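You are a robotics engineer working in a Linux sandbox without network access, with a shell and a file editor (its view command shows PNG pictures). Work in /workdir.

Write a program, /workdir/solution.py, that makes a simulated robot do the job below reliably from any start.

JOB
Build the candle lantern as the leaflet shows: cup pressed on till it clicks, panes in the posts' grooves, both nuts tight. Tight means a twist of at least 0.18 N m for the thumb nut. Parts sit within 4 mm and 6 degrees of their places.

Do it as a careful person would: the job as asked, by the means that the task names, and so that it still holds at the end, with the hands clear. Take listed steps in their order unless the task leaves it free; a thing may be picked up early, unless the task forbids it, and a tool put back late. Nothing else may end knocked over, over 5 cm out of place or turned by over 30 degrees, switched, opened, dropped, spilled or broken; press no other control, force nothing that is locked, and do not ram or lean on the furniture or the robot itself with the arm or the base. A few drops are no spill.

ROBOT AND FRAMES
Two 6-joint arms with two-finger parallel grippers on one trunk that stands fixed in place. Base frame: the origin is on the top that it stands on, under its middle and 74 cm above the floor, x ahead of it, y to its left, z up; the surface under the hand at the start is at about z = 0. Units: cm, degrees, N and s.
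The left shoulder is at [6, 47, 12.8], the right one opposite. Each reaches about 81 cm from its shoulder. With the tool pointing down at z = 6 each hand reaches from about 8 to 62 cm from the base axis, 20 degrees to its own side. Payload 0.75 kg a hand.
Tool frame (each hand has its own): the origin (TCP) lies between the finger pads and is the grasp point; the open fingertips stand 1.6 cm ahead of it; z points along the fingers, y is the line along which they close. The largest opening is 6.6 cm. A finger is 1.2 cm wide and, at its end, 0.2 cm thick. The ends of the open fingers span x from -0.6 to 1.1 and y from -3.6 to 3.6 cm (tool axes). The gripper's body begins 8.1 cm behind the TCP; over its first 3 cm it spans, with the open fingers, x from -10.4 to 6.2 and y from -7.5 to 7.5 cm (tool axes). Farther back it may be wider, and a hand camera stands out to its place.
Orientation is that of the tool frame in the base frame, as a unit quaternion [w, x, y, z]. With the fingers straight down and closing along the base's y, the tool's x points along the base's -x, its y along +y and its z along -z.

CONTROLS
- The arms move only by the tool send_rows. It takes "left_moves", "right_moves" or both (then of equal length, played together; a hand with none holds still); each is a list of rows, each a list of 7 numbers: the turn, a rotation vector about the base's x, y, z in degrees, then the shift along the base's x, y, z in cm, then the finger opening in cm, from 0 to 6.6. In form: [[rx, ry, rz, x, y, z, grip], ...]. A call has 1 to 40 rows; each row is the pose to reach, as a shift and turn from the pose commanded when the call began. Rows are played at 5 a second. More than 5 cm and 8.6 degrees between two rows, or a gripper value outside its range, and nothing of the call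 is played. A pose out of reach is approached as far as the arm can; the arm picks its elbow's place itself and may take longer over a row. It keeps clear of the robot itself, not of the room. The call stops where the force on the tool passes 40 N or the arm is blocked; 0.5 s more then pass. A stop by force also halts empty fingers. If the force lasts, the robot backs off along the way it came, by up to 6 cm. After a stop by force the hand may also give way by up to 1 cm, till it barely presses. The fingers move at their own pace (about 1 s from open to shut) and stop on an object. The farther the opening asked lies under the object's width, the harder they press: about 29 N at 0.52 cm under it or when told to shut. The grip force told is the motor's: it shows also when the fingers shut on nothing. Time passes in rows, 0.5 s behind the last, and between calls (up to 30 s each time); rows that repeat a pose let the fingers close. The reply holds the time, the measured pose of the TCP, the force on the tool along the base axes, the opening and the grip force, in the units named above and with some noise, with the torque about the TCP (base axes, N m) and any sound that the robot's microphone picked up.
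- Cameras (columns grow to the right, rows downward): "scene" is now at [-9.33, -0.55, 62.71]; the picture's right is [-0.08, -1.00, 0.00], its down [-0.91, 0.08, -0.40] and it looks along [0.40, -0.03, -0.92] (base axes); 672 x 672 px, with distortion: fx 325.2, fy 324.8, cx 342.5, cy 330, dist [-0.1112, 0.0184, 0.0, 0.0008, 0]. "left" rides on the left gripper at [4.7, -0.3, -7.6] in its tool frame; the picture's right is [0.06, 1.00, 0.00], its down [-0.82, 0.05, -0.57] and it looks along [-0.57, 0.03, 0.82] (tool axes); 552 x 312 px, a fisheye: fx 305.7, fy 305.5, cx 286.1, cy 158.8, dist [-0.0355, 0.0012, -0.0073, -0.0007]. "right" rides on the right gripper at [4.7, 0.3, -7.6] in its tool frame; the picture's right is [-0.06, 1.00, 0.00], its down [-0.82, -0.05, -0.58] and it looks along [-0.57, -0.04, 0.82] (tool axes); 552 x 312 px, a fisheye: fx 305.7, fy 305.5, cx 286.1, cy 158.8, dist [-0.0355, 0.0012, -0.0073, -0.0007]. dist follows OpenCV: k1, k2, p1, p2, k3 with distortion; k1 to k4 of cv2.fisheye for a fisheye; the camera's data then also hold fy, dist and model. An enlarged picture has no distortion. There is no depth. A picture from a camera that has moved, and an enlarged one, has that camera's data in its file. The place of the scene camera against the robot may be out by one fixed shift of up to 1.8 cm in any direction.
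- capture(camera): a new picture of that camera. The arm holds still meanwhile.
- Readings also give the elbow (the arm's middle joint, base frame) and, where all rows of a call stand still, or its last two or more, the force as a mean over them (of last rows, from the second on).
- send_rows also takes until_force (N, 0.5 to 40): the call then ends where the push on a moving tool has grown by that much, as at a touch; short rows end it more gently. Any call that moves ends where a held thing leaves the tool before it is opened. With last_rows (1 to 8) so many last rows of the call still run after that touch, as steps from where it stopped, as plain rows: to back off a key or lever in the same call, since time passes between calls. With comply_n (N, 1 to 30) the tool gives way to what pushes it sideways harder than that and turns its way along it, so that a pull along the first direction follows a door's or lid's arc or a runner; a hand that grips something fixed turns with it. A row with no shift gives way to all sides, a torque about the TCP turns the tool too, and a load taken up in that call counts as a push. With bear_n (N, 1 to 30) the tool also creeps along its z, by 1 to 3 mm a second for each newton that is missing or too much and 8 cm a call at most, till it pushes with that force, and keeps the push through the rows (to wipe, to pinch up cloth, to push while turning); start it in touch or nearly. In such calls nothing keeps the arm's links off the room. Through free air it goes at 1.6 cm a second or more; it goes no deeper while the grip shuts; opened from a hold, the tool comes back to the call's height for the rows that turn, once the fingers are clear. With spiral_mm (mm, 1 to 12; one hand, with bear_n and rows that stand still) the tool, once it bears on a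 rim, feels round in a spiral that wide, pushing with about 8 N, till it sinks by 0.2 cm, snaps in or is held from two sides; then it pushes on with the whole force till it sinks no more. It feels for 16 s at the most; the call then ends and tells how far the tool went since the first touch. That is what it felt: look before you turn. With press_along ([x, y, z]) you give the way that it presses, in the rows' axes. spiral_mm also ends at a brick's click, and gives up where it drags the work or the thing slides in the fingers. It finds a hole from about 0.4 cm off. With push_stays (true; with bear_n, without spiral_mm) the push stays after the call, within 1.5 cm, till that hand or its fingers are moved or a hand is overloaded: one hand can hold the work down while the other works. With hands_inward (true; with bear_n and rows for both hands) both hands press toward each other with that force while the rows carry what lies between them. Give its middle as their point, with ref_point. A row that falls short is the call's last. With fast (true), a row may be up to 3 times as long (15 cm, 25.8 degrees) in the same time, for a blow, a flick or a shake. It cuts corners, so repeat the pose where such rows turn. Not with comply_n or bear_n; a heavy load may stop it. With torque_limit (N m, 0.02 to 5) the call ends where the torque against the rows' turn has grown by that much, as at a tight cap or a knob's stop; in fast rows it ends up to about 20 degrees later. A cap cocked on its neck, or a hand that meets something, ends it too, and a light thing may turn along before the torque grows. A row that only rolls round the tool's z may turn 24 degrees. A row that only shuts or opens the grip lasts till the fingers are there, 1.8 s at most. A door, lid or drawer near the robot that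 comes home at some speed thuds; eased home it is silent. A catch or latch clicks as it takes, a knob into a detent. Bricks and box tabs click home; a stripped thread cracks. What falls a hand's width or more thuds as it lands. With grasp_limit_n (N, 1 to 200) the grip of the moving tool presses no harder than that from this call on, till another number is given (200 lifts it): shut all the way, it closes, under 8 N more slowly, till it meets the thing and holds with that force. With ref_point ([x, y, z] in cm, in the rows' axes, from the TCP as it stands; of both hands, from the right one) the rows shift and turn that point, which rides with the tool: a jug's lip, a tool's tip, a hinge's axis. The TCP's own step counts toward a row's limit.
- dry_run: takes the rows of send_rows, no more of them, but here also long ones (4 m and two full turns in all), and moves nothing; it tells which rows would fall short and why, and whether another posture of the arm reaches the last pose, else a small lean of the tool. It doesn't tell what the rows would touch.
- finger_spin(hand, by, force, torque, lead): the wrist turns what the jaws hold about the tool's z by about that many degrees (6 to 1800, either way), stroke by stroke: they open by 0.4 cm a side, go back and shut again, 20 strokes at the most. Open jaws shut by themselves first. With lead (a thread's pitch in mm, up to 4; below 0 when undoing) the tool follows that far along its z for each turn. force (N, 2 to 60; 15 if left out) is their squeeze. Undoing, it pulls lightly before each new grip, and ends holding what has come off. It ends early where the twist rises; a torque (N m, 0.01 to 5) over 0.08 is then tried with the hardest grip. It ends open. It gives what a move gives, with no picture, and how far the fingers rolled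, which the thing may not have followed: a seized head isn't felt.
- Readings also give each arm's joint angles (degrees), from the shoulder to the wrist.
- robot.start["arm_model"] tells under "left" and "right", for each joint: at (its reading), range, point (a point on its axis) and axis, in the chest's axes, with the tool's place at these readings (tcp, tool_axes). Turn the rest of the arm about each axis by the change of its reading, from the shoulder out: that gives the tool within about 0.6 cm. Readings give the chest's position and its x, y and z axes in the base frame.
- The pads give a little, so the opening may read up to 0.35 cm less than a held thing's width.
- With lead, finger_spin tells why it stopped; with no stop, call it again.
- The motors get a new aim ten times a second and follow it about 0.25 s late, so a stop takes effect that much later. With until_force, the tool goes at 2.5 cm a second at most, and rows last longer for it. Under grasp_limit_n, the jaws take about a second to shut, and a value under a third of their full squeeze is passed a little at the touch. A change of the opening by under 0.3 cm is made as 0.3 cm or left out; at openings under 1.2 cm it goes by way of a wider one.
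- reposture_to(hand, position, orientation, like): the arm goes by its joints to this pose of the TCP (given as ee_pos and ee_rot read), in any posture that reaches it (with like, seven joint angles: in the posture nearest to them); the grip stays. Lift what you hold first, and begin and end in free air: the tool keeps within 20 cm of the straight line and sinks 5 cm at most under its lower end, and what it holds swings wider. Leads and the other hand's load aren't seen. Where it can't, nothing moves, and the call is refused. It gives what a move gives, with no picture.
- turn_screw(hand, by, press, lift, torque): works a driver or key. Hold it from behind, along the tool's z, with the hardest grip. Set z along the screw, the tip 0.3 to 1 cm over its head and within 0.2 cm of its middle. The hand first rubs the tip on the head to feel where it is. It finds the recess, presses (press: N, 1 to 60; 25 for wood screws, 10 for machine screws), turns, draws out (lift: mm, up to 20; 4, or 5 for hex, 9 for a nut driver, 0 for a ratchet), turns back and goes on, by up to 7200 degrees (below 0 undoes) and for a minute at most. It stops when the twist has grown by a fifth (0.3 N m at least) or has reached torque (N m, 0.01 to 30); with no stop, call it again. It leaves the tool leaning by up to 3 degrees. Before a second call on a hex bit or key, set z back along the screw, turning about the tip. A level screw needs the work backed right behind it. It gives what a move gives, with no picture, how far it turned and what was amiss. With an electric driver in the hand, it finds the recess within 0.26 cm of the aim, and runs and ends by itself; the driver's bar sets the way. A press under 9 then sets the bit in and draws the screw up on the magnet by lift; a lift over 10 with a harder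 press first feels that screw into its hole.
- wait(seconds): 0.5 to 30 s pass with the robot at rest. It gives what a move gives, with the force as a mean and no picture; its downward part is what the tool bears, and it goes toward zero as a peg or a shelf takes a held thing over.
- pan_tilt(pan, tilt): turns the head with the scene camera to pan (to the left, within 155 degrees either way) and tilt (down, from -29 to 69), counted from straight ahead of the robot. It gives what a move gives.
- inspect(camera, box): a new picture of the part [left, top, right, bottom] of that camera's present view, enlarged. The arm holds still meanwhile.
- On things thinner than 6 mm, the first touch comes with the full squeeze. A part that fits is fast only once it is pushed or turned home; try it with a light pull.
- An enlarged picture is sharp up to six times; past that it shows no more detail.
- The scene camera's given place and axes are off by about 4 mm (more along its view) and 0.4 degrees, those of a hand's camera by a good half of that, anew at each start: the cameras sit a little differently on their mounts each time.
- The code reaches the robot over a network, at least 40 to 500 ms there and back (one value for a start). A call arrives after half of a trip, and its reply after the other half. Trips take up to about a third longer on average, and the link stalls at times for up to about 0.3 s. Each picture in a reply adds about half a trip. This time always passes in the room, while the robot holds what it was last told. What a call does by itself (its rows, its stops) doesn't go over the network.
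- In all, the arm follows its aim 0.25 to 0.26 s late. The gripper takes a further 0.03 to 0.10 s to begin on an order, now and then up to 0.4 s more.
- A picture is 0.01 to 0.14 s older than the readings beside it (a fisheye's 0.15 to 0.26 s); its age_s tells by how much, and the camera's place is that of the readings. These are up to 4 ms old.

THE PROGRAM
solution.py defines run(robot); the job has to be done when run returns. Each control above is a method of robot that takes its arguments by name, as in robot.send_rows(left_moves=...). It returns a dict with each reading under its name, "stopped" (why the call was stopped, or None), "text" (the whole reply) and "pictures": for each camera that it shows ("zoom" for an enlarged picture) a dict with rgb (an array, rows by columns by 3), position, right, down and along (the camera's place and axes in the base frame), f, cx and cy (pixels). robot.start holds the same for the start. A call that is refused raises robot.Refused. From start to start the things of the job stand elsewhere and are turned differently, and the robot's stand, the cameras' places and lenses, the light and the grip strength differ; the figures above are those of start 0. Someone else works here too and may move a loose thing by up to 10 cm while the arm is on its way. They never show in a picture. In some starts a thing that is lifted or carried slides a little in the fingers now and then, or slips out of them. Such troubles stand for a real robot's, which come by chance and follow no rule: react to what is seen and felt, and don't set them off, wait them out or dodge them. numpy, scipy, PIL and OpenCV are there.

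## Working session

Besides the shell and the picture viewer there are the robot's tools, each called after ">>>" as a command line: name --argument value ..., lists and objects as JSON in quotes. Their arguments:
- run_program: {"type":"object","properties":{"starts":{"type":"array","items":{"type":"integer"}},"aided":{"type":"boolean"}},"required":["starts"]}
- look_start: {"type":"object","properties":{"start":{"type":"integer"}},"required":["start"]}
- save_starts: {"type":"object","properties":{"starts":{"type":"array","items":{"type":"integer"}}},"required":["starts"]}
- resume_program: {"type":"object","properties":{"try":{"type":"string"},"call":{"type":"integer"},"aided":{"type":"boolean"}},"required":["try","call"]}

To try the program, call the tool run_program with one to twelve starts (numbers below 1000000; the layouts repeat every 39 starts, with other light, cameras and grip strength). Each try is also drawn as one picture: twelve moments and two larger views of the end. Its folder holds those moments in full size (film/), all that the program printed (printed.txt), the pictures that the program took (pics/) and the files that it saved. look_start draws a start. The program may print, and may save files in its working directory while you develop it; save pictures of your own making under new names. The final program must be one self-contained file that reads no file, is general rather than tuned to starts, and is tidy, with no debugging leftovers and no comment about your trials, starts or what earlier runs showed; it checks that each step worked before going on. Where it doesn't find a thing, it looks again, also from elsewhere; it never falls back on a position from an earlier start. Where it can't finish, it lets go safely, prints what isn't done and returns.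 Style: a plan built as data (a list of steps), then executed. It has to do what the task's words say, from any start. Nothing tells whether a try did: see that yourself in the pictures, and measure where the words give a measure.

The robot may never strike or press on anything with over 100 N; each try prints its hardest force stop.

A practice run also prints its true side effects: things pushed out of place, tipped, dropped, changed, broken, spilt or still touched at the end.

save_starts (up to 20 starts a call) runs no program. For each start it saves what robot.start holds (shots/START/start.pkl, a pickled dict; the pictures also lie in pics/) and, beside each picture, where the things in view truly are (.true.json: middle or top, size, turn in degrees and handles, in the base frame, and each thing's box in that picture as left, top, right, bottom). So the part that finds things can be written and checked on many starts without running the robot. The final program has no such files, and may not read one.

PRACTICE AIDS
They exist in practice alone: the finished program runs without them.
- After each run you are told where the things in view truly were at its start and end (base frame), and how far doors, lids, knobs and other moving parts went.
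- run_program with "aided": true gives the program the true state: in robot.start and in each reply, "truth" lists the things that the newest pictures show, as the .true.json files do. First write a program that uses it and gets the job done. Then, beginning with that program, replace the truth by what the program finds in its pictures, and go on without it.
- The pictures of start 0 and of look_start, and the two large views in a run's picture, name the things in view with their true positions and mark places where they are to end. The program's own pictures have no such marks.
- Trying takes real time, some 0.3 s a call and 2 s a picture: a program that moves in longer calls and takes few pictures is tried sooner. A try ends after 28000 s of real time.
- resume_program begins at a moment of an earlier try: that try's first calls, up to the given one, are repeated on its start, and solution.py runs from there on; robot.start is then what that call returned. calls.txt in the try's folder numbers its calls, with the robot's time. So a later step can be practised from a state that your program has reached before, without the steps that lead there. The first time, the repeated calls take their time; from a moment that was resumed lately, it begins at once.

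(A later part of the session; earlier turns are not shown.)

```bash
cd /workdir; wc -l src/*.py; cat src/m_plan.py; cat src/l_build.py
```

```text
    87 src/a_geom.py
   155 src/b_shape.py
   218 src/c_parts.py
   331 src/d_view.py
   149 src/e_kin.py
   224 src/f_arm.py
   110 src/g_plan.py
   195 src/h_sight.py
   106 src/i_hunt.py
   184 src/j_job.py
   353 src/k_move.py
   518 src/l_build.py
    66 src/l_fallen.py
   240 src/l_flat.py
    62 src/m_plan.py
  2998 total


# ---------------------------------------------------------------- the plan

def make_plan():
    """The steps, each a name, a method of the builder and its arguments, in the leaflet's order."""
    top, deck = BOARD + POST, BOARD + POST + FRAME
    cup = Seat("cup", CUP, flat(0, 0, 0, BOARD), [0.7])
    candle = Seat("candle", CANDLE, flat(0, 0, 0, BOARD + 1.4), [2.0])
    posts = [Seat(f"post {k + 1}", CORNER_POST, flat(a * SOCKET, b * SOCKET, 180 + 90 * k, BOARD), [TENON])
             for k, (a, b) in enumerate(CORNERS)]
    panes = [Seat(f"pane {k + 1}", GLASS, flat(0, 0, 90 * k) @ flat(0, SOCKET, 0, BOARD), [POST + TENON, POST],
                  [(posts[k], (0.7, 0, POST)), (posts[(k + 1) % 4], (0, 0.7, POST))]) for k in range(4)]
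    frame = Seat("top frame", TOP_FRAME, flat(0, 0, 0, top), [ROD_TOP - top, TENON])
    hood = Seat("hood", HOOD, flat(0, 0, 0, deck - 0.8), [0.8], [(frame, 3 * X), (frame, -3 * X)])
    strap = Seat("strap", STRAP, flat(0, 0, 0, deck), [ROD_TOP - deck])
    nuts = [Seat(f"nut {k + 1}", NUT, flat(x, 0, 0, deck + FOOT), [ROD_TOP - deck - FOOT], thread=1.0)
            for k, x in enumerate((ROD, -ROD))]
    lower, upper = [cup, candle, *posts], [*panes, frame, hood, strap, *nuts]
    return [
        ("clear the view", Builder.wake),
        ("find the parts", Builder.survey),
        ("learn the arms' errors", Builder.calibrate),
        ("find the hidden parts", Builder.search),
        ("press the cup on", Builder.install, [cup], lower),
        ("put the candle in", Builder.install, [candle], lower),
        ("make room round the base", Builder.make_room),
        *[(f"put post {k + 1} in", Builder.install, posts, lower) for k in range(4)],
        *[(f"slide pane {k + 1} in", Builder.install, panes, upper) for k in range(4)],
        ("put the top frame on", Builder.install, [frame], upper),
        ("put the hood in", Builder.install, [hood], upper),
        ("put the strap on", Builder.install, [strap], upper),
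        *[(f"set nut {k + 1} on its rod", Builder.install, nuts, upper) for k in range(2)],
        # A nut tightened alone would lever the frame off the posts, so both are run down first.
        *[(f"run nut {k + 1} down", Builder.run_down, nuts[k]) for k in range(2)],
        ("tighten the nuts", Builder.tighten, nuts[::-1]),
        ("check the lantern", Builder.finish, lower + upper),
    ]


def carry_out(builder, step, tries=10):
    """Do a step, regrouping after each trouble; gives whether it is done."""
    name, action, *arguments = step
    for attempt in range(tries):
        try:
            if attempt:
                builder.regroup(afresh=attempt % 3 == 0)
            action(builder, *arguments)
            return True
        except (Trouble, builder.rig.robot.Refused) as trouble:
            print(f"{name}: {trouble}")
    return False


def run(robot):
    builder, plan = Builder(robot), make_plan()
    for number, step in enumerate(plan):
        if not carry_out(builder, step):
            carry_out(builder, ("let go", Builder.give_up), 2)
            print("not done:", "; ".join(name for name, *_ in plan[number:]))
            return
    print("the lantern is built")


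# ---------------------------------------------------------------- building

class Seat:
    """A part's place on the base or in a rack, and the heights over it at which the part has to find its way in."""

    def __init__(self, name, kind, frame, entries, guides=(), thread=0.0, rack=None):
        self.name, self.kind, self.frame, self.entries, self.rack = name, kind, frame, entries, rack
        self.thread = thread  # how far over the seat a thread may stop the part
        self.guides = guides  # other seats, each with a point of its part that leads into this one
        self.part, self.turn = None, np.eye(4)
        self.swing = None     # of a nut: the hand's heading on the base, and the roll that it has room for
        self.rise = entries[0] + 1.0

    def stretch(self, arm, sites):
        """How far an arm has to stretch over the seat, with the base at a site or at each of many."""
        height = self.kind.depth + max(self.rise, self.kind.overlap + 0.8)
        points = np.c_[apply(self.frame, self.kind.points) + height * Z, np.ones(len(self.kind.points))]
        return arm.linkage.stretch(np.swapaxes(sites @ points.T, -1, -2)[..., :3]).min(-1)


PROBES = 0.09 * np.array([(0, 0, 0), (0, 0, 0), (0, 1, 0), (0, -1, 0), (1, 0, 0), (-1, 0, 0), (1, 1, 0), (-1, -1, 0)])
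TIGHT = 0.23  # the twist, in N m and with the wrist's friction, that a tight nut resists
FIRM = 0.28   # the twist that a nut is given, if the fingers do not slip first
SHORT = 0.09  # how far over the strap a nut waits for the other
AJAR = 3.4    # the opening in which the fingers go back round a nut


def movable(thing):
    return isinstance(thing, Part) and thing.kind in SMALL and thing.parent is None


class Builder(Mover):

    def __init__(self, robot):
        super().__init__(robot)
        self.seated, self.stopped_over = [], False
        self.under_way = None, None, None  # the arm, the seat and the part

    def spare(self, kind):
        """The known parts of a kind that are not built in yet."""
        return [part for part in self.parts(kind) if part not in self.seated]

    def lift_for(self, part):
        if part.parent is self.base:
            return max(2.5, {GLASS: 18.0, CORNER_POST: 5.0}.get(part.kind, 0) - part.place[2])
        return super().lift_for(part)

    # ------------------------------------------------------------ a site for the base

    def arms_for(self, seat, site=None):
        """The arms that reach a seat at a site and, for a part that cannot stand on the table, also its rack."""
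        racked = [part for part in self.spare(seat.kind) if part.parent in self.parts(POST_RACK, PANE_RACK)]
        return [arm for arm in self.arms if (site is None or seat.stretch(arm, site) < Linkage.STRETCH)
                and all(arm.linkage.stretch(part.place + 12 * Z) < 62 for part in racked)]

    def site_costs(self, sites, seats):
        """For each site: how hard the arms must stretch, and how many parts would have to change hands."""
        costs = np.zeros(len(sites))
        for seat in seats:
            parts, options = self.spare(seat.kind), [np.full(len(sites), np.inf)]
            for arm in self.arms_for(seat):
                stretch = seat.stretch(arm, sites)
                strain = np.where((stretch > 35) & (stretch < 58.7), 0.4 * (stretch - 57.5).clip(0), np.inf)
                handed = parts and all(arm.linkage.stretch(part.place + 6 * Z) > 58 for part in parts)
                options.append(strain + bool(handed) * (3.0 if seat.kind is TOP_FRAME else 1.2))
            costs += np.min(options, 0)
        return costs

    def reaches(self, site, seats):
        """Whether the hands have room at all these seats with the base at a site."""
        start, self.base.pose = self.base.pose, site
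        loose = [part for part in self.parts() if part.kind in SMALL and part.parent is None]
        try:
            for seat in seats:
                tools = [site @ seat.frame @ flat(0, 0, turn) @ grip for grip in seat.kind.grips(0)
                         for turn in ([0] if len(seat.kind.holds) > 4 else np.arange(0, 360, seat.kind.period))]
                spaces = [self.space(arm, loose + self.rig.bodies(), opening=seat.kind.opening)
                          for arm in self.arms_for(seat, site)]
                if not any(self.grip_cost(space, seat.kind, tool, seat.rise) < np.inf for space in spaces for tool in tools):
                    return False
            return True
        finally:
            self.base.pose = start

    def sites(self, seats):
        """Sites from which the seats can be filled, those that make the least work first."""
        others = [thing for thing in self.things if thing not in self.rig.bodies() and not thing.rides_on(self.base)]
        grid = np.mgrid[16:42:1.5, -24:24:1.0, 15:180:15].reshape(3, -1).T
        costs = self.site_costs(np.array([flat(*site) for site in grid]), seats)
        costs += (length(grid[:, :2] - self.base.place[:2]) / 100 + (19 - grid[:, 0]).clip(0) / 10
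                  + np.abs(wrap(grid[:, 2] - yaw_of(self.base.pose), 180)) / 400)
        for k, thing in product(np.flatnonzero(costs < np.inf), others):
            room = gap(BASE.shape, flat(*grid[k]), thing.shape, thing.pose) if costs[k] < np.inf else FAR
            costs[k] += (FAR - room) / 20 if room > (1.4 if movable(thing) else 2.5) else 1.0 if movable(thing) else np.inf
        taken = []
        for k in np.argsort(costs)[:np.sum(costs < np.inf)]:
            if all(length((grid[k] - other) * [1, 1, 0.1]) > 2.5 for other in taken):
                taken.append(grid[k])
                yield flat(*grid[k])

    def best_carry(self, site, loose):
        """The carry to a site that needs the fewest of the loose parts cleared away: its cost, itself and those."""
        best = np.inf, None, None
        hemmed = [part for part in loose if length(part.place - site[:3, 3]) < 26
                  and not any(self.takes(arm, part, part.pose, site) for arm in self.arms)
                  and any(self.takes(arm, part, part.pose, flat(99, 0)) for arm in self.arms)]
        for carry in Carry.options(self, site):
            blocking = list(dict.fromkeys(carry.in_the_way() + hemmed))
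            cost = len(blocking) + carry.lift / 5
            if cost < best[0] and set(blocking) <= set(loose) and carry.find_holds(blocking):
                best = cost, carry, blocking
        return best

    def choose_carry(self, sites, seats):
        """Of the first few sites that the base can be carried to, the best: cost, carry and what is in its way."""
        carries, loose = [], [part for part in self.parts() if movable(part) and self.gets_at(part)]
        for count, site in enumerate(sites):
            cost, carry, blocking = self.best_carry(site, loose) if self.reaches(site, seats) else (np.inf, None, None)
            if carry:
                carries.append((cost + self.site_costs(site[None], seats)[0] + count / 20, carry, blocking))
            if len(carries) == 4 or count == 24:
                break
        return min(carries, key=lambda item: item[0], default=(np.inf, None, None))

    def place_base(self, seats):
        """Bring the base to where the hands can fill these seats from straight above, or to a stop on the way."""
        cost, carry, blocking = self.choose_carry(self.sites(seats), seats)
        stops = sorted((flat(*stop) for stop in product((20, 24, 28, 32), (-4, 1, 6, 11), (60, 90, 120))),
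                       key=lambda stop: length(offset(stop, flat(25, 3, 80)) * [1, 1, 0, 0, 0, 0.2]))
        if cost > 5 and not self.stopped_over:
            self.stopped_over = True
            cost, carry, blocking = min((cost, carry, blocking), self.choose_carry(stops, []), key=lambda item: item[0])
        if not carry:
            raise Trouble("the base cannot be brought within reach")
        log('CARRY', round(cost, 1), carry.site[:2, 3], yaw_of(carry.site).round(), round(carry.turn), carry.lift, list(carry.holds.values()), [b.name for b in blocking])
        for part in sorted(blocking, key=lambda part: -part.kind.height):
            wanted = [arm for seat in seats if seat.kind is part.kind for arm in self.arms_for(seat, carry.site)]
            nearest = min(wanted or [self.glazier()], key=lambda arm: length(part.place - arm.linkage.shoulder))
            self.shift(part, nearest, carry.poses)
        self.park()
        self.carry_base(carry)

    def make_room(self):
        """Move the tall parts that the posts would keep the hands from."""
        posts = Body("posts", rack_shape(SOCKET + 1.1, SOCKET + 1.1, BOARD + POST + TENON), self.base.pose)
        for part in self.parts(STRAP, HOOD):
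            if not part.fallen() and not self.gets_at(part, [posts]) and self.gets_at(part):
                self.shift(part, self.glazier())

    # ------------------------------------------------------------ putting a part in

    def pose_of(self, seat):
        """A seat's pose in the room, shifted and turned along with the parts that lead into it."""
        frame = seat.frame
        if seat.guides:
            drawn = np.array([apply(guide.frame @ guide.turn, point) for guide, point in seat.guides])
            found = np.array([apply(guide.part.local, point) for guide, point in seat.guides])
            turn = np.degrees(np.cross(unit(drawn[1] - drawn[0]), unit(found[1] - found[0]))[2])
            frame = moved(frame, np.r_[(found - drawn).mean(0)[:2], 0, 0, 0, turn])
        return (seat.rack or self.base).pose @ frame @ seat.turn

    def shaky(self, parts):
        """Parts of the lantern, as loose as they sit in it."""
        play = {CORNER_POST: (0.03, 1.5), TOP_FRAME: (0.04, 0.2), HOOD: (0.05, 0.5), STRAP: (0.06, 0.4), NUT: (0.03, 0)}
        return [Loose(part, (shift, shift, 0.02), (0.1, 0.1, turn))
                for part in parts if part.kind in play for shift, turn in [play[part.kind]]]

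    def work_views(self, arm, part, holder):
        deck = self.deck if self.deck.parent is holder else holder
        return [self.sight.view(arm), self.sight.view(None, outline_points([part, deck]))]

    def look_at_work(self, arm, part, slack, views=None, rack=None):
        """Fit a part, held or put in, and the lantern or a rack to pictures from the hand and from the head."""
        holder = rack or self.base
        others = [other for other in self.family(holder) if other is not part]
        views = views or self.work_views(arm, part, holder)
        for _ in range(2):
            loose = [self.in_hand(arm, slack) if part is arm.held else Loose(part, 0.15 * slack, 1.5 * slack),
                     on_table(holder, 0.15 * slack, 0.5 * slack), *self.shaky(others)]
            if self.sight.measure(arm, views, [part, *others], loose, least=0.4, rest=0.4):
                return
            self.sight.measure(None, views, others, [on_table(holder, 0.8, 3)])
        raise Trouble(f"the {part.name} or the {holder.name} is not where it should be")

    def hardest(self, seats):
        """Of the seats that are still empty, the one that is hardest to reach."""
        return max((seat for seat in seats if seat.part is None), key=lambda seat: min(
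            [seat.stretch(arm, self.base.pose) for arm in self.arms_for(seat)] or [0]))

    def take(self, way, seat):
        seat.turn = inv(self.base.pose @ seat.frame) @ way.goal
        self.under_way = way.arm, seat, way.part
        self.pick(way)
< truncated lines 275-309 >
...y() > 0.4 else np.inf

    def insert(self, arm, seat):
        """Lower the held part through the seat's entries, feeling for them, until it rests."""
        rig, part = self.rig, arm.held

        def tool(height, shift=np.zeros(3)):
            return self.pose_of(seat) @ pose(shift + height * Z) @ inv(part.local)

        for _ in range(3):
            self.bring(arm, self.pose_of(seat) @ pose(seat.rise * Z))
            reached = all(arm.linkage.solve(tool(height), Linkage.STRETCH + 0.4) is not None for height in (0, seat.rise))
            if reached and self.sunk(part) < 0.55 * part.kind.overlap:
                break
            self.grip_anew(arm)
        self.hover(arm, [tool(seat.rise + more) for more in (0.8, 0)])
        self.look_at_work(arm, part, 1.0, rack=seat.rack)
        rig.slide(arm, tool(seat.entries[0] + 0.7), 0.5)
        for entry in seat.entries:
            for probe in PROBES:
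                if rig.creep(arm, tool(entry + 0.5), part.local[:3, 3], 0.4) > 0.6:
                    raise Trouble(f"the {part.name} meets something on its way in")
                self.look_at_work(arm, part, 0.4, rack=seat.rack)
                left = rig.creep(arm, tool(entry - 0.45, probe), part.local[:3, 3])
                if 0.15 <= left < 0.9 and part.kind is TOP_FRAME:
                    rig.rub(arm, tool(entry), 0.22, 3.0)
                    left = rig.creep(arm, tool(entry - 0.45), part.local[:3, 3])
                log('entry', entry, left, offset(part.pose, self.pose_of(seat)))
                if left < 0.15:
                    break
                rig.slide(arm, tool(entry + 1.0), 0.5)
            else:
                raise Trouble(f"the {part.name} does not go in")
        if part.kind in (GLASS, STRAP) and self.swung(arm, seat) > 0.45:
            raise Trouble(f"a corner of the {part.name} has caught")
        rig.creep(arm, tool(min(0.5 + seat.thread, entry - 0.4)), part.local[:3, 3], 0.8, 12)
        left = rig.creep(arm, tool(-0.6), part.local[:3, 3], 0.2)
        log('seated', left - 0.6, offset(part.pose, self.pose_of(seat)))

    def click_home(self, arm):
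        """Press the held part down, harder and harder, till it clicks."""
        rig, joints = self.rig, arm.joints
        for force in (8, 13, 18, 22, 26, 29, 31):
            if "snap" in rig.heard or rig.push(arm, joints, force):
                break
            log('press', force, arm.force, arm.hand.place - arm.linkage.real(joints)[:3, 3], arm.joints - joints)
        rig.ease(arm)
        if "snap" not in rig.heard:
            raise Trouble(f"the {arm.held.name} does not click")

    def install(self, seats, stage):
        """Fill one of these seats; stage are all the seats that are filled with the base at one site."""
        arm, seat, part = self.under_way
        if part not in self.parts() or part.parent not in (self.base, arm.hand):
            self.under_way = None, None, None
            self.fetch(seats, stage)
        elif not arm.held and not self.sits(seat, part):
            way = self.way(part, self.base.pose @ seat.frame, seat.rise)
            if not way:
                raise Trouble(f"there is no way to take the {part.name} out again")
            self.take(way, seat)
        arm, seat, part = self.under_way
        if arm.held:
            self.rig.heard = ""
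            self.insert(arm, seat)
            if seat.kind is CUP:
                self.click_home(arm)
                part.pose = self.pose_of(seat)
            self.release(arm, self.base)
            views = self.work_views(arm, part, self.base)
            if not self.sits(seat, part):
                places = [part.local, inv(self.base.pose) @ self.pose_of(seat) @ pose(0.65 * seat.thread * Z)]
                self.sight.likeliest(views, [part], places, lambda: Loose(part, 0.15, 1.5))
            self.look_at_work(arm, part, 1.0, views)
        log('DONE', seat.name, offset(part.pose, self.pose_of(seat)))
        if not self.sits(seat, part):
            raise Trouble(f"the {part.name} does not sit right")
        seat.part, self.under_way = part, (None, None, None)
        self.seated.append(part)

    def sits(self, seat, part, screwed=False):
        miss = offset(part.pose, self.pose_of(seat))
        miss[2] -= np.clip(miss[2], 0, 0 if screwed else seat.thread)
        return length(miss[:3]) < 0.35 and length(miss[3:5] if part.kind.round else miss[3:]) < 5

    # ------------------------------------------------------------ screwing

    def roll_room(self, arm, seat):
        """The heading, on the base, in the middle of the widest roll that the hand has at a nut; and that roll."""
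        place = apply(self.base.pose @ seat.frame, 2.2 * Z)
        space, bearing = self.space(arm, [seat.part, *self.rig.bodies()], opening=AJAR), bearing_of(arm, place)
        joints = arm.linkage.solve(pose(place, hand_down(bearing)))
        if joints is not None:
            rolls = np.arange(-160, 161, 5)
            room = np.array([space.clearance(joints + roll * np.eye(6)[5]) for roll in rolls])
            for span in (80, 70, 60, 50, 40):
                least = np.lib.stride_tricks.sliding_window_view(room, span // 5 + 1).min(1)
                if least.max() > 0.2:
                    return bearing - rolls[least.argmax()] - span / 2 - yaw_of(self.base.pose), span
        raise Trouble(f"the {arm.side} hand has no room to turn the {seat.name}")

    def nut_grip(self, seat, roll=0.0, inset=0.0):
        """The tool at a nut, which lies inset along the pads from the axis of the roll."""
        heading = yaw_of(self.base.pose) + seat.swing[0]
        return pose(seat.part.place + 2.0 * Z + inset * rot(heading * Z) @ X, hand_down(heading - roll))

    def reach_nut(self, seat):
        """Bring the open fingers round a nut; gives the arm and its roll."""
        arm = min(self.arms, key=lambda arm: seat.stretch(arm, self.base.pose))
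        seat.swing = seat.swing or self.roll_room(arm, seat)
        if length(arm.hand.place - self.nut_grip(seat)[:3, 3]) > 0.7:
            self.back_off(arm)
            arm.opening = AJAR
            self.hover(arm, [NUT.clear_of(self.nut_grip(seat), 1.5)])
            self.look_at_work(arm, seat.part, 1.0)
            self.rig.slide(arm, NUT.clear_of(self.nut_grip(seat), 0.5))
            self.rig.settle(arm, NUT.clear_of(self.nut_grip(seat), 0.5), within=0.12)
            if self.rig.creep(arm, self.nut_grip(seat), step=0.5) > 0.4:
                raise Trouble(f"the fingers do not get round the {seat.name}")
        return arm, seat.swing[1]

    def wind_up(self, arm, seat, inset):
        """Centre the open fingers on a nut, at the start of their roll."""
        tool, arm.opening = self.nut_grip(seat, -seat.swing[1] / 2, inset), AJAR
        self.rig.slide(arm, tool, 4.0)
        self.rig.settle(arm, tool)
        self.rig.ease(arm)

    def gap_under(self, seat):
        return apply(inv(self.deck.pose), seat.part.place)[2] - FRAME - FOOT

    def run_down(self, seat):
        """Run a nut down in quick strokes till it is just short of the strap."""
        arm, span = self.reach_nut(seat)
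        stroke = [(0, 0.0), *[(span / 4, 0.0)] * 4, (0, 0.0), (0, AJAR), *[(-span / 4, AJAR)] * 4]
        advance = PITCH * span / 360
        for _ in range(12):
            strokes = min(6, round((self.gap_under(seat) - SHORT) / advance))
            log('screw', seat.name, round(self.gap_under(seat), 2), span)
            if strokes < 2:
                return
            self.wind_up(arm, seat, PAD / 3)
            for count in ((strokes + 1) // 2, strokes // 2):
                if self.rig.roll(arm, stroke * count + [(0, AJAR)] * 2):
                    raise Trouble(f"the {seat.name} does not turn freely")
            seat.part.local = shifted(seat.part.local, -strokes * advance * Z)
            self.look_at_work(arm, seat.part, 0.7)
        raise Trouble(f"the {seat.name} does not run down")

    def twist(self, arm, span, limit):
        """A stroke in steps, till the nut resists a twist of limit or slides off the pads.

        Gives the twist after each step, and whether the nut has stayed between the pads.
        """
        felt, rolled, held = [0.0], 0, True
        while rolled < span and felt[-1] < limit and held:
            step = min(10 if felt[-1] > limit - 0.06 else 20, span - rolled)
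            if self.rig.roll(arm, [(0, 0.0), (step, 0.0), (0, 0.0), (0, 0.0)]):
                raise Trouble("the fingers lose the nut")
            rolled, held = rolled + step, arm.width > NUT.width - 0.27
            felt.append(arm.moment[2])
        log('   twist', limit, rolled, np.array(felt[1:]), 'w', arm.width)
        self.rig.roll(arm, [(0, AJAR), *[(-rolled / 4, AJAR)] * 4, (0, AJAR), (0, AJAR)])
        return felt[1:], held

    def screw_home(self, seat):
        """Tighten a nut; gives whether it was tight already."""
        (arm, span), peaks = self.reach_nut(seat), []
        for stroke in range(14):
            self.wind_up(arm, seat, PAD)
            felt, held = self.twist(arm, span, FIRM if stroke else TIGHT)
            if not stroke and max(felt[:2]) >= TIGHT:
                return True
            seat.part.local = shifted(seat.part.local, -np.clip(self.gap_under(seat), 0, PITCH * span / 360) * Z)
            peaks.append(max(felt))
            if stroke % 4 == 3 or not held:
                self.look_at_work(arm, seat.part, 0.7 if held else 2.0)
            if peaks[-1] >= FIRM or sum(peak >= TIGHT for peak in peaks) == 3:
                return False
        raise Trouble(f"the {seat.name} does not get tight")

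    def tighten(self, seats):
        """Tighten the nuts by turns, as each eases the other, till one is found to be tight already."""
        for visit, seat in enumerate(seats * 4):
            if self.screw_home(seat) and visit:
                return
        raise Trouble("the nuts do not stay tight")

    # ------------------------------------------------------------ trouble, and the end

    def back_off(self, arm):
        """Draw a hand out of the work: an empty one along its fingers, a full one upward."""
        if arm.held and arm.width < arm.held.kind.width_in(arm.held.grip) * 0.5:
            self.forget(arm.held)
            arm.held.attach(None)
            arm.held = None
        if not arm.held and arm.opening < arm.width + 0.3 and arm.opening < WIDE:
            self.rig.grip([arm], min(arm.width + 1.0, WIDE))
        for _ in range(10):
            way = Z if arm.held else -arm.hand.pose[:3, 2]
            path = arm.line(shifted(arm.hand.pose, 2 * way))
            if path is None or self.space(arm).clearance(arm.joints) > 1.2:
                break
            self.rig.drive({arm: path}, 0.8)

    def look_below(self, part):
        """Look whether a part that has left the fingers has dropped back into its rack, or on into its seat."""
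        (parent, local), (_, seat, taken), lost_at = part.home, self.under_way, part.pose
        places = [(parent, parent.pose @ local)] if parent else []
        if taken is part and length((self.pose_of(seat) - lost_at)[:2, 3]) < 4:
            places += [(self.base, self.pose_of(seat) @ pose(height * Z)) for height in (0.65 * seat.thread, *seat.entries)]
        for part.parent, part.pose in places:
            if self.sight.measure(None, [self.sight.view(None, outline_points([part]))], [part], [Loose(part, 0.1, 1.5)]):
                self.things.append(part)
                return
        part.parent, part.pose = None, lost_at

    def put_back(self, arm):
        """Put the held part into its rack, if it has one, or else where it was taken from."""
        part, (parent, local) = arm.held, arm.held.home
        if part.rack:
            parent, local = part.rack, inv(part.rack.pose) @ Righter(self, part, arm).best_slot(part.grip)
            depth = parent.kind.height - apply(local, part.shape.cloud)[:, 2].min()
            self.insert(arm, Seat("slot", part.kind, local, [depth], rack=parent))
        else:
            self.lower(arm, local if parent is None else parent.pose @ local)
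        self.release(arm, parent)

    def stand_up(self, part):
        """Right a fallen part; a post or a pane goes back into its rack."""
        for _ in range(10):
            part.pose, way = Righter.best_way(self, part)
            log('STAND', part.name, fmt(part.pose), *((way.arm.side, round(way.cost, 1), fmt(way.goal), 'tilt', 180 - lean_of(part.pose @ way.grip).round()) if way else ()))
            if way:
                self.pick(way)
                if part.rack and lean_of(way.goal) < 5:
                    self.put_back(way.arm)
                else:
                    self.put_down(way.arm, way.goal)
            elif part.kind is GLASS:
                Raiser(self, part).go_on()
            else:
                self.doubt(part)
                break
            if not part.fallen():
                return
        raise Trouble(f"there is no way to stand the {part.name} up")

    def tidy_up(self):
        """Find what has been dropped or knocked over, and right it."""
        for part in self.missing():
            if part.lost and part.kind.holds:
                self.hunt(part)
        for part in sorted(filter(Part.fallen, self.parts()), key=lambda part: -apply(part.pose, part.shape.bounds[0])[2]):
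            self.stand_up(part)

    def regroup(self, afresh):
        """Draw the hands back and look round; a held part is put back to start afresh, or if it has no seat to go to."""
        for arm in self.arms:
            self.back_off(arm)
        self.park(*[arm for arm in self.arms if not arm.held])
        for part in self.missing():
            if part.home:
                self.look_below(part)
        if self.sight.table is not None:
            self.look_round()
        for arm in self.arms:
            if arm.held and (afresh or arm.held not in self.under_way):
                self.put_back(arm)

    def finish(self, seats):
        """Take the hands away, and see that each part that shows sits where it belongs."""
        for arm in self.arms:
            self.back_off(arm)
        self.park()
        parts = self.family(self.base)
        view = self.sight.view(None, outline_points(parts))
        fit = Fit([view], parts, [on_table(self.base, 0.3, 1), *self.shaky(parts)], self.sight.screens()).search()
        log('FINISH', [(part.name, round(fit.quality(part), 2), round(fit.seen[part])) for part in parts])
        if fit.quality() < self.sight.GOOD:
            raise Trouble("the lantern does not look right")
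        for seat in seats:
            if fit.seen[seat.part] > 40 and (fit.quality(seat.part) < 0.35 or not self.sits(seat, seat.part, screwed=True)):
                raise Trouble(f"the {seat.name} does not sit right")

    def give_up(self):
        """Put what is held back where it was taken from, and take the hands away."""
        self.regroup(True)
        self.park()
```

```bash
cd /workdir; cat src/c_parts.py; cat src/j_job.py
```

```text
# ---------------------------------------------------------------- the kit's parts (origin: middle of the foot)

BOARD = 2.2       # thickness of the base
SOCKET = 4.8      # the posts' sockets, from the base's middle
ROD = 8.5         # the rods, from the base's middle
ROD_TOP = 19.0
POST = 13.0       # a post between its shoulders
TENON = 1.5
PANE = 12.9
FRAME = 1.6
FOOT = 0.28       # thickness of the strap's feet
BAND = 0.23       # and of its arch
PITCH = 0.1       # of the rods' thread
CORNERS = ((1, 1), (-1, 1), (-1, -1), (1, -1))
LEAFLET = np.array([(0, -21.3, 0), (0, 21.3, 0), (14.3, 21.3, 26), (14.3, -21.3, 26)])  # the corners of its face


def base_shape():
    shape = Shape().box(10, 6.8, 0, BOARD, weights=(0.3, 0.5, 1))
    for a, b in CORNERS:
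        shape.loop(oblong(0.54, 0.54, BOARD, a * SOCKET, b * SOCKET), weight=1.5)
    for x in (-ROD, ROD):
        shape.round(0.29, BOARD + 0.3, ROD_TOP - 0.05, x, sides=12, weights=(0, 0.6, 1))
        shape.round(0.59, BOARD, BOARD + 0.3, x, sides=6, weights=(0.3, 0, 1))
    return shape.round(0.38, BOARD, BOARD + 0.7, sides=12)


def frame_shape():
    shape = Shape().box(10, 6.8, 0, FRAME, weights=(0.3, 0.5, 1), solid=False)
    for side in (-1, 1):
        shape.box(3.5, 6.8, 0, FRAME, x=6.5 * side, weights=(0, 0, 0))
        shape.box(3.2, 1.9, 0, FRAME, y=4.9 * side, weights=(0, 0, 0))
        shape.loop(ring(0.4, FRAME, side * ROD, sides=12), weight=1.5)
    for a, b in CORNERS:
        shape.loop(oblong(0.59, 0.59, FRAME, a * SOCKET, b * SOCKET), weight=1.5)
    return shape.loop(oblong(3.0, 3.0, FRAME))


def post_shape(grooves=True):
    """A post; its grooves are in the faces that look along +x and +y."""
    shape = Shape().box(1.09, 1.09, 0, POST)
    for shoulder, way in ((POST, 1), (0, -1)):
        neck = shoulder + way * (TENON - 0.15)
        shape.box(0.5, 0.5, shoulder, neck, weights=(0.5, 1, 1))
        shape.block(oblong(0.5, 0.5, neck), oblong(0.35, 0.35, shoulder + way * TENON), weights=(0, 0, 0.7))
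    if grooves:
        for out, across in ((X, Y), (Y, X)):
            for side in (-0.25, 0.25):
                lip = 1.09 * out + side * across
                shape.line(lip, lip + POST * Z, out, weight=0.7)
                shape.line(lip + POST * Z, 0.5 * out + side * across + POST * Z, Z)
    return shape


def pane_shape():
    shape = Shape().box(4.15, 0.16, 0, PANE)
    shape.clear = True
    return shape


def cup_shape():
    shape = Shape().round(2.8, 0, 0.25, sides=32, weights=(0.4, 0, 1))
    shape.round(0.9, 0.25, 1.25, weights=(0, 0.5, 0)).round(1.41, 1.25, 3.4, weights=(0.4, 1, 1))
    return shape.loop(ring(1.13, 3.4))


def candle_shape():
    shape = Shape().round(1.05, 0.2, 6.7).round(0.08, 7.0, 7.77, sides=10, weights=(0, 0.3, 1))
    return shape.block(ring(1.05, 6.7), ring(0.75, 7.0), weights=(0, 0, 0.3))


def hood_shape():
    shape = Shape().box(2.85, 2.85, 0, 0.8, weights=(0, 0, 0)).box(3.9, 3.9, 0.8, 1.1, weights=(0.5, 0, 1))
    shape.block(oblong(3.9, 3.9, 1.1), oblong(1.4, 1.4, 3.22), weights=(0, 1, 1))
    shape.round(1.29, 3.22, 5.0, weights=(0.3, 0.7, 0))
    return shape.block(ring(1.62, 5.0), ring(0.1, 5.6), weights=(1, 0, 0))


def strap_shape():
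    shape = Shape()
    for side in (-1, 1):
        shape.box(2.27, 1.1, 0, FOOT, side * 7.43, weights=(0.5, 0, 1))
        shape.loop(ring(0.41, FOOT, side * ROD, sides=12))
    half = np.array([(5.31, 0.25), (5.13, 4.5), (3.96, 6.5), (1.81, 7.48)])
    arch = np.r_[half, half[::-1] * [-1, 1]]
    for start, end in zip(arch, arch[1:]):
        out = unit(end - start)[::-1] * [BAND / 2, -BAND / 2]
        side = np.array([start - out, start + out, end + out, end - out])
        shape.block(np.insert(side, 1, -0.9, 1), np.insert(side, 1, 0.9, 1), weights=(0.7, 0, 0.7))
    return shape


def nut_shape():
    shape = Shape().round(0.75, 0, 0.5, sides=12, weights=(0.4, 0.2, 0)).round(1.28, 0.5, 1.6, weights=(0.7, 1, 1))
    return shape.loop(ring(0.34, 1.6, sides=12), weight=2)


def rack_shape(half_x, half_y, height):
    return Shape().box(half_x, half_y, 0, height, weights=(0.3, 0.5, 1))


def lantern_shape():
    """The room that the finished lantern takes."""
    return Shape().box(10, 6.8, 0, ROD_TOP, weights=(0, 0, 0)).box(5.4, 3.9, ROD_TOP, 24.5, weights=(0, 0, 0))


def leaflet_shape():
    return Shape().block(oblong(0.6, 21.3, 0, 0.4), oblong(0.6, 21.3, 26, 14.9), weights=(0, 0, 0))


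def finger_outline():
    """The edges of the open fingers that their own camera sees."""
    shape = Shape()
    for side in (-1, 1):
        near, far = np.array([0.86, 3.3 * side, 1.58]), np.array([-0.15, 3.3 * side, 1.58])
        shape.line(near, far, -Z, weight=2).line(far, far + [-0.67, 0, -4], -Z)
        shape.line(near + 0.05 * side * Y, near + [0.425, 1.45 * side, -2.5], -Z)
    return shape


@cache
def hand_shape(opening):
    """The gripper's solids in its tool frame."""
    shape, none = Shape(), (0, 0, 0)
    for side in (-1, 1):
        inner = side * opening / 2
        shape.block(oblong(0.58, 0.13, 1.62, 0.35, inner + side * 0.1),
                    oblong(1.9, 1.2, -4.6, 0.55, inner + side * 1.17), weights=none)
        shape.box(2.2, 1.0, -8.1, -4.6, 0.3, inner + side * 1.45, weights=none)
    shape.box(2.6, 7.5, -10.8, -8.1, weights=none).box(3.0, 2.6, -21, -10.8, weights=none)
    return shape.box(3.9, 2.4, -13.5, -8.1, -6.5, weights=none).box(1.5, 1.3, -10.6, -8.1, 4.7, weights=none)


def limb_shape(half, span):
    return Shape().box(half, half, -half, span + half, weights=(0, 0, 0))


def pedestal_shape():
    shape = Shape().round(11.0, 0, 1.2, sides=8, weights=(0, 0, 0)).round(7.5, 0, 14, sides=8, weights=(0, 0, 0))
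    return shape.box(7, 6, 0, 7, x=-13, weights=(0, 0, 0))


def mast_shape(head):
    shape = Shape().round(5.7, 0, 2.5, sides=12, weights=(0, 0, 0))
    return shape.block(oblong(3, 3, 0), oblong(3, 3, head[2] - 8, head[0] - 3, head[1]), weights=(0, 0, 0))


WIDE = 6.6  # the hand's largest opening
PAD = 0.25  # the middle of the finger pads, along the tool's x


class Kind:
    """A kind of part: its shape, the turn that leaves it looking the same, and how it is gripped."""

    def __init__(self, name, shape, period, width=0.0, points=(), every=15, depth=0.0, tint="warm",
                 falls=(), low_holds=(), end_over=None, stock=()):
        self.name, self.shape, self.period, self.width, self.depth = name, shape, period, width, depth
        self.tint, self.stock = tint, stock  # of a rack: the kind and the pose of each part in it
        self.leans = (0, *falls)             # of its axis as it stands, and as it may lie after a fall
        self.points = np.array(points, float)
        self.holds = list(product(self.points, range(0, 360, every)))
        self.low_holds = list(low_holds)     # further points and headings, for when it lies
        self.flips = [np.eye(4)]             # turns end over end that leave it the same
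        if end_over is not None:
            self.flips.append(pose(2 * shape.bounds[0], rot(180 * unit(end_over))))
        self.round = period == 15
        self.opening = min(width + (2.0 if width > 1 else 0.95), WIDE)
        self.height = shape.cloud[:, 2].max()
        self.point = np.array([PAD, 0, depth])  # where the hand holds it, in the tool's frame
        self.overlap = self.height - points[0][2] - depth + 1.6 if points else 0.0  # of the fingers and the part

    def grips(self, tilt, lying=False):
        """Poses of the tool in the part's frame."""
        return [pose(point, hand_down(heading, tilt)) @ pose(-self.point)
                for point, heading in self.holds + self.low_holds * lying]

    def width_in(self, grip):
        return BAND if self is STRAP and abs(grip[0, 1]) > 0.5 else self.width

    def resting(self, axes):
        """Its pose at the origin when it rests on the table, turned that way."""
        return pose(-(self.shape.cloud @ axes[2]).min() * Z, axes)

    def clear_of(self, tool, spare=0.8):
        """The tool drawn back from a grip until the fingertips are off the part."""
        return tool @ pose(-(self.overlap + spare) * Z)


BASE = Kind("base", base_shape(), 180)
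CUP = Kind("cup", cup_shape(), 15, 2.82, [(0, 0, 2.4)], depth=0.5, falls=(114, 180))
CANDLE = Kind("candle", candle_shape(), 15, 2.1, [(0, 0, 5.6)], depth=0.3, falls=(90,))
CORNER_POST = Kind("post", post_shape(), 360, 2.18, [(0, 0, 11.3)], 90, falls=(90,),
                   low_holds=product([(0, 0, 8.5)], range(0, 360, 90)), end_over=X + Y)
GLASS = Kind("pane", pane_shape(), 180, 0.3, [(0, 0, 10.0)], 180, tint="green", end_over=X)
TOP_FRAME = Kind("frame", frame_shape(), 180, 3.8, [(0, 4.9, 0.9), (0, -4.9, 0.9)], 180, 0.95)
HOOD = Kind("hood", hood_shape(), 90, 3.24, [(0, 0, 4.6)], depth=0.4, falls=(120,))
STRAP = Kind("strap", strap_shape(), 180, 1.8, [(0, 0, 7.5)], 180, 0.3, "black", falls=(91.5,),
             low_holds=product([(5.2, 0, 3), (-5.2, 0, 3)], (90, 270)))
NUT = Kind("nut", nut_shape(), 15, 2.54, [(0, 0, 1.1)], depth=0.95, falls=(41, 90, 180))
POST_RACK = Kind("post rack", rack_shape(2.17, 11.0, 2.0), 180,
                 stock=[(CORNER_POST, flat(0, 5.6 * k - 8.4, z=2.0)) for k in range(4)])
PANE_RACK = Kind("pane rack", rack_shape(5.2, 10.0, 2.73), 180, tint="glassy",
                 stock=[(GLASS, flat(0, 5.0 * k - 7.5, z=0.5)) for k in range(4)])
LARGE = (TOP_FRAME, BASE, POST_RACK, PANE_RACK)
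SMALL = (HOOD, STRAP, CUP, CANDLE, NUT, NUT)


class Part(Body):
    def __init__(self, kind, frame=np.eye(4), rack=None):
        super().__init__(kind.name, kind.shape, frame, rack)
        self.kind, self.rack = kind, rack
        self.grip, self.home = None, None     # how it was last taken, and from where (parent and pose on it)
        self.lost, self.askew = False, False  # whether it has ever gone missing; whether it may lie on other things

    def fallen(self):
        return lean_of(self.pose) > 30 or bool(self.rack and not self.parent)


# ---------------------------------------------------------------- knowing the table

PARKED = np.array([0.0, -20.0, 80.0, 0.0, 120.0, 0.0])


def bearing_of(arm, place):
    outward = place - arm.linkage.shoulder
    return np.degrees(np.arctan2(outward[1], outward[0]))


class Workshop:
    """The robot, and what it knows of the table."""

    def __init__(self, robot):
        self.rig = Rig(robot)
        self.left, self.right = self.arms = self.rig.arms
        self.things = [*self.rig.bodies(), *[arm.pedestal for arm in self.arms]]
        self.sight = Sight(self.rig, self.things)
        self.things.append(Body("mast", mast_shape(self.sight.head.place)))
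        self.kit = [Part(kind) for kind in LARGE + SMALL]
        self.kit += [Part(*item, rack) for rack in self.kit for item in rack.kind.stock]
        self.deck, self.base, self.post_rack, self.pane_rack = self.kit[:4]

    def parts(self, *kinds):
        """The parts whose places are known."""
        return [part for part in self.kit if part in self.things and (part.kind in kinds or not kinds)]

    def missing(self, *kinds):
        return [part for part in self.kit
                if part not in self.things and part.parent is None and (part.kind in kinds or not kinds)]

    def family(self, part):
        return [part, *[other for other in self.kit if other is not part and other.rides_on(part)]]

    def forget(self, part):
        part.lost = True
        self.things[:] = [thing for thing in self.things if not thing.rides_on(part)]

    def doubt(self, part):
        """Have a part hunted for that does not lie as it seemed to."""
        self.forget(part)
        part.attach(None)
        part.home, part.askew = None, True

    def other(self, arm):
        return self.right if arm is self.left else self.left

    def glazier(self):
        """The arm by the pane rack, which also does most of the steps after the panes."""
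        return min(self.arms, key=lambda arm: length(self.pane_rack.place - arm.linkage.shoulder))

    def space(self, arm, without=(), also=(), **options):
        return Space(arm, [thing for thing in (*self.things, *also) if thing not in without], **options)

    def go(self, arm, joints, stride=3.5):
        if joints is None:
            raise Trouble(f"the {arm.side} hand does not reach")
        self.rig.travel({arm: self.space(arm).route(joints)}, stride)

    def park(self, *arms):
        for arm in arms or self.arms:
            if np.abs(arm.joints - PARKED).max() > 4:
                self.go(arm, PARKED)

    def wake(self):
        """Take the hands up and aside, learn where their cameras sit, and turn the head to the table."""
        paths = {}
        for arm in self.arms:
            foot, outward = arm.linkage.shoulder * [1, 1, 0], (arm.hand.place - arm.linkage.shoulder) * [1, 1, 0]
            raised = arm.linkage.solve(pose(foot + outward * min(1, 41 / length(outward)) + 31 * Z, arm.hand.pose[:3, :3]))
            paths[arm] = [arm.joints if raised is None else raised, PARKED]
        self.rig.travel(paths, 3.0)
        for arm in self.arms:
            self.sight.find_fingers(arm, [View(self.rig.robot.start["pictures"][arm.side], arm.camera),
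                                          self.sight.view(arm)])
        self.sight.turn_head(0, 62)

    def survey(self):
        view = self.sight.view()
        if self.sight.table is None:
            self.sight.find_table(view)
        self.look_for(None, view, *LARGE)
        if self.sight.find_head(self.parts(*LARGE)) < self.sight.GOOD:
            raise Trouble("the large parts are not where they seemed")
        self.look_for(None, view)
        posts = self.parts(CORNER_POST)
        view = self.sight.view(None, outline_points(posts or [self.base]))
        for post in posts:
            self.sight.find_grooves(view, post)

    def look_for(self, arm, view, *kinds):
        for part in self.missing(*kinds):
            leans = part.kind.leans if part.lost else (0,)
            if not part.rack and not part.askew and self.sight.find(arm, view, self.family(part), leans):
                self.things += self.family(part)

    def look_round(self):
        """Check that the things stand where they stood, and look for those that do not."""
        view = self.sight.view()
        for part in self.parts():
            if part.parent is None and not self.sight.still_there(view, self.family(part)):
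                self.forget(part)
        self.look_for(None, view)

    def search(self, *kinds):
        """Look for missing parts: with the head, then with each hand's camera from above."""
        if self.missing(*kinds):
            self.park()
            self.look_round()
        for x, y in ((50, -20), (30, -42), (50, -42), (20, -14), (50, 28), (48, 6), (22, 22)):
            if self.missing(*kinds):
                arm = self.left if y > 0 else self.right
                self.park(self.other(arm))
                for joints in self.viewpoints(arm, np.array([x, y, 0.0]), [0], (-15, 0, 15, 30)):
                    self.go(arm, joints)
                    self.look_for(arm, self.sight.view(arm))

    def peer(self, target, roll):
        """Point the camera of the nearest arm that can at a place; gives that arm and its picture."""
        for arm in sorted(self.arms, key=lambda arm: length(target - arm.linkage.shoulder)):
            self.park(self.other(arm))
            arm.opening = WIDE
            for joints in self.viewpoints(arm, target, (roll, -roll, roll / 2), (25, 10, 40, -5, 55)):
                self.go(arm, joints)
                view, known = self.sight.view(arm), sorted(self.parts(), key=lambda part: length(part.place - target))
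                self.sight.measure(arm, [view], known[:8], [], least=0.0, rest=0.45)
                return arm, view
        raise Trouble("no hand gets a look at a fallen part")

    def hunt(self, part):
        """Look round the place where a part was lost, till two looks from different sides agree on how it lies."""
        last_place, middle = part.place * [1, 1, 0], part.shape.bounds[0]
        self.park()
        hints = [apply(frame, middle) for frame in Hunt(self.sight, [self.sight.view()], part).poses()[:2]]
        for target in (*hints, last_place):
            self.park()
            overview, sighted = self.sight.view(None, target + oblong(13, 13, 2)), []
            for roll in (0, 70, -70, 20):
                arm, view = self.peer(target, roll)
                spy(self, arm, [view, overview], part)
                if not Hunt(self.sight, [view, overview], part).find(arm, sighted):
                    break
                target, before = apply(part.pose, middle), target
                if sighted and length(target - before) < 0.8:
                    self.things.append(part)
                    part.askew = True
                    return
                sighted = [part.pose]
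        part.pose, part.askew = pose(last_place), False

    def viewpoints(self, arm, target, rolls, tilts=(10, 25, 40, 55)):
        """Postures from which the arm's camera looks at a point, one for each roll of the tool."""
        space, bearing = self.space(arm), bearing_of(arm, target)
        for roll in rolls:
            for tilt, distance in product(tilts, (32, 36, 40)):
                axes = hand_down(bearing, tilt) @ rot(roll * Z)
                place = target - axes @ (distance * np.array([-0.45, 0, 0.89]) + arm.mount[:3, 3])
                joints = arm.linkage.solve(pose(place, axes))
                if place[2] > 16 and space.clearance(joints) >= FAR - 0.5:
                    yield joints
                    break

    def calibrate(self):
        """Learn the errors of both arms by looking, from several sides, at large things whose poses are known."""
        for arm in self.arms:
            self.park(self.other(arm))
            anchors = sorted(self.parts(BASE, TOP_FRAME, PANE_RACK), key=lambda part: (
                part is not self.base, length(part.place - arm.linkage.shoulder)))
            looks = 0
            for anchor, rolls in zip(anchors, ((0, -80, 80, 160), (0, 90))):
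                for joints in self.viewpoints(arm, anchor.place + 3 * Z, rolls):
                    self.go(arm, joints)
                    looks += bool(self.sight.measure(arm, [self.sight.view(arm)], [anchor], [on_table(anchor, 0.05, 0.1)]))
            if looks < 4:
                raise Trouble(f"the {arm.side} camera does not see the parts where the head saw them")
        shift = np.mean([arm.linkage.errors[10:13] for arm in self.arms], 0) * [1, 1, 0]
        for body in (self.sight.head, *[thing for thing in self.things if thing.name == "leaflet"], *self.kit):
            if body.parent is None:
                body.pose = shifted(body.pose, -shift)
        for arm in self.arms:
            arm.linkage.errors[10:13] -= shift
            arm.stand(arm.joints)
```

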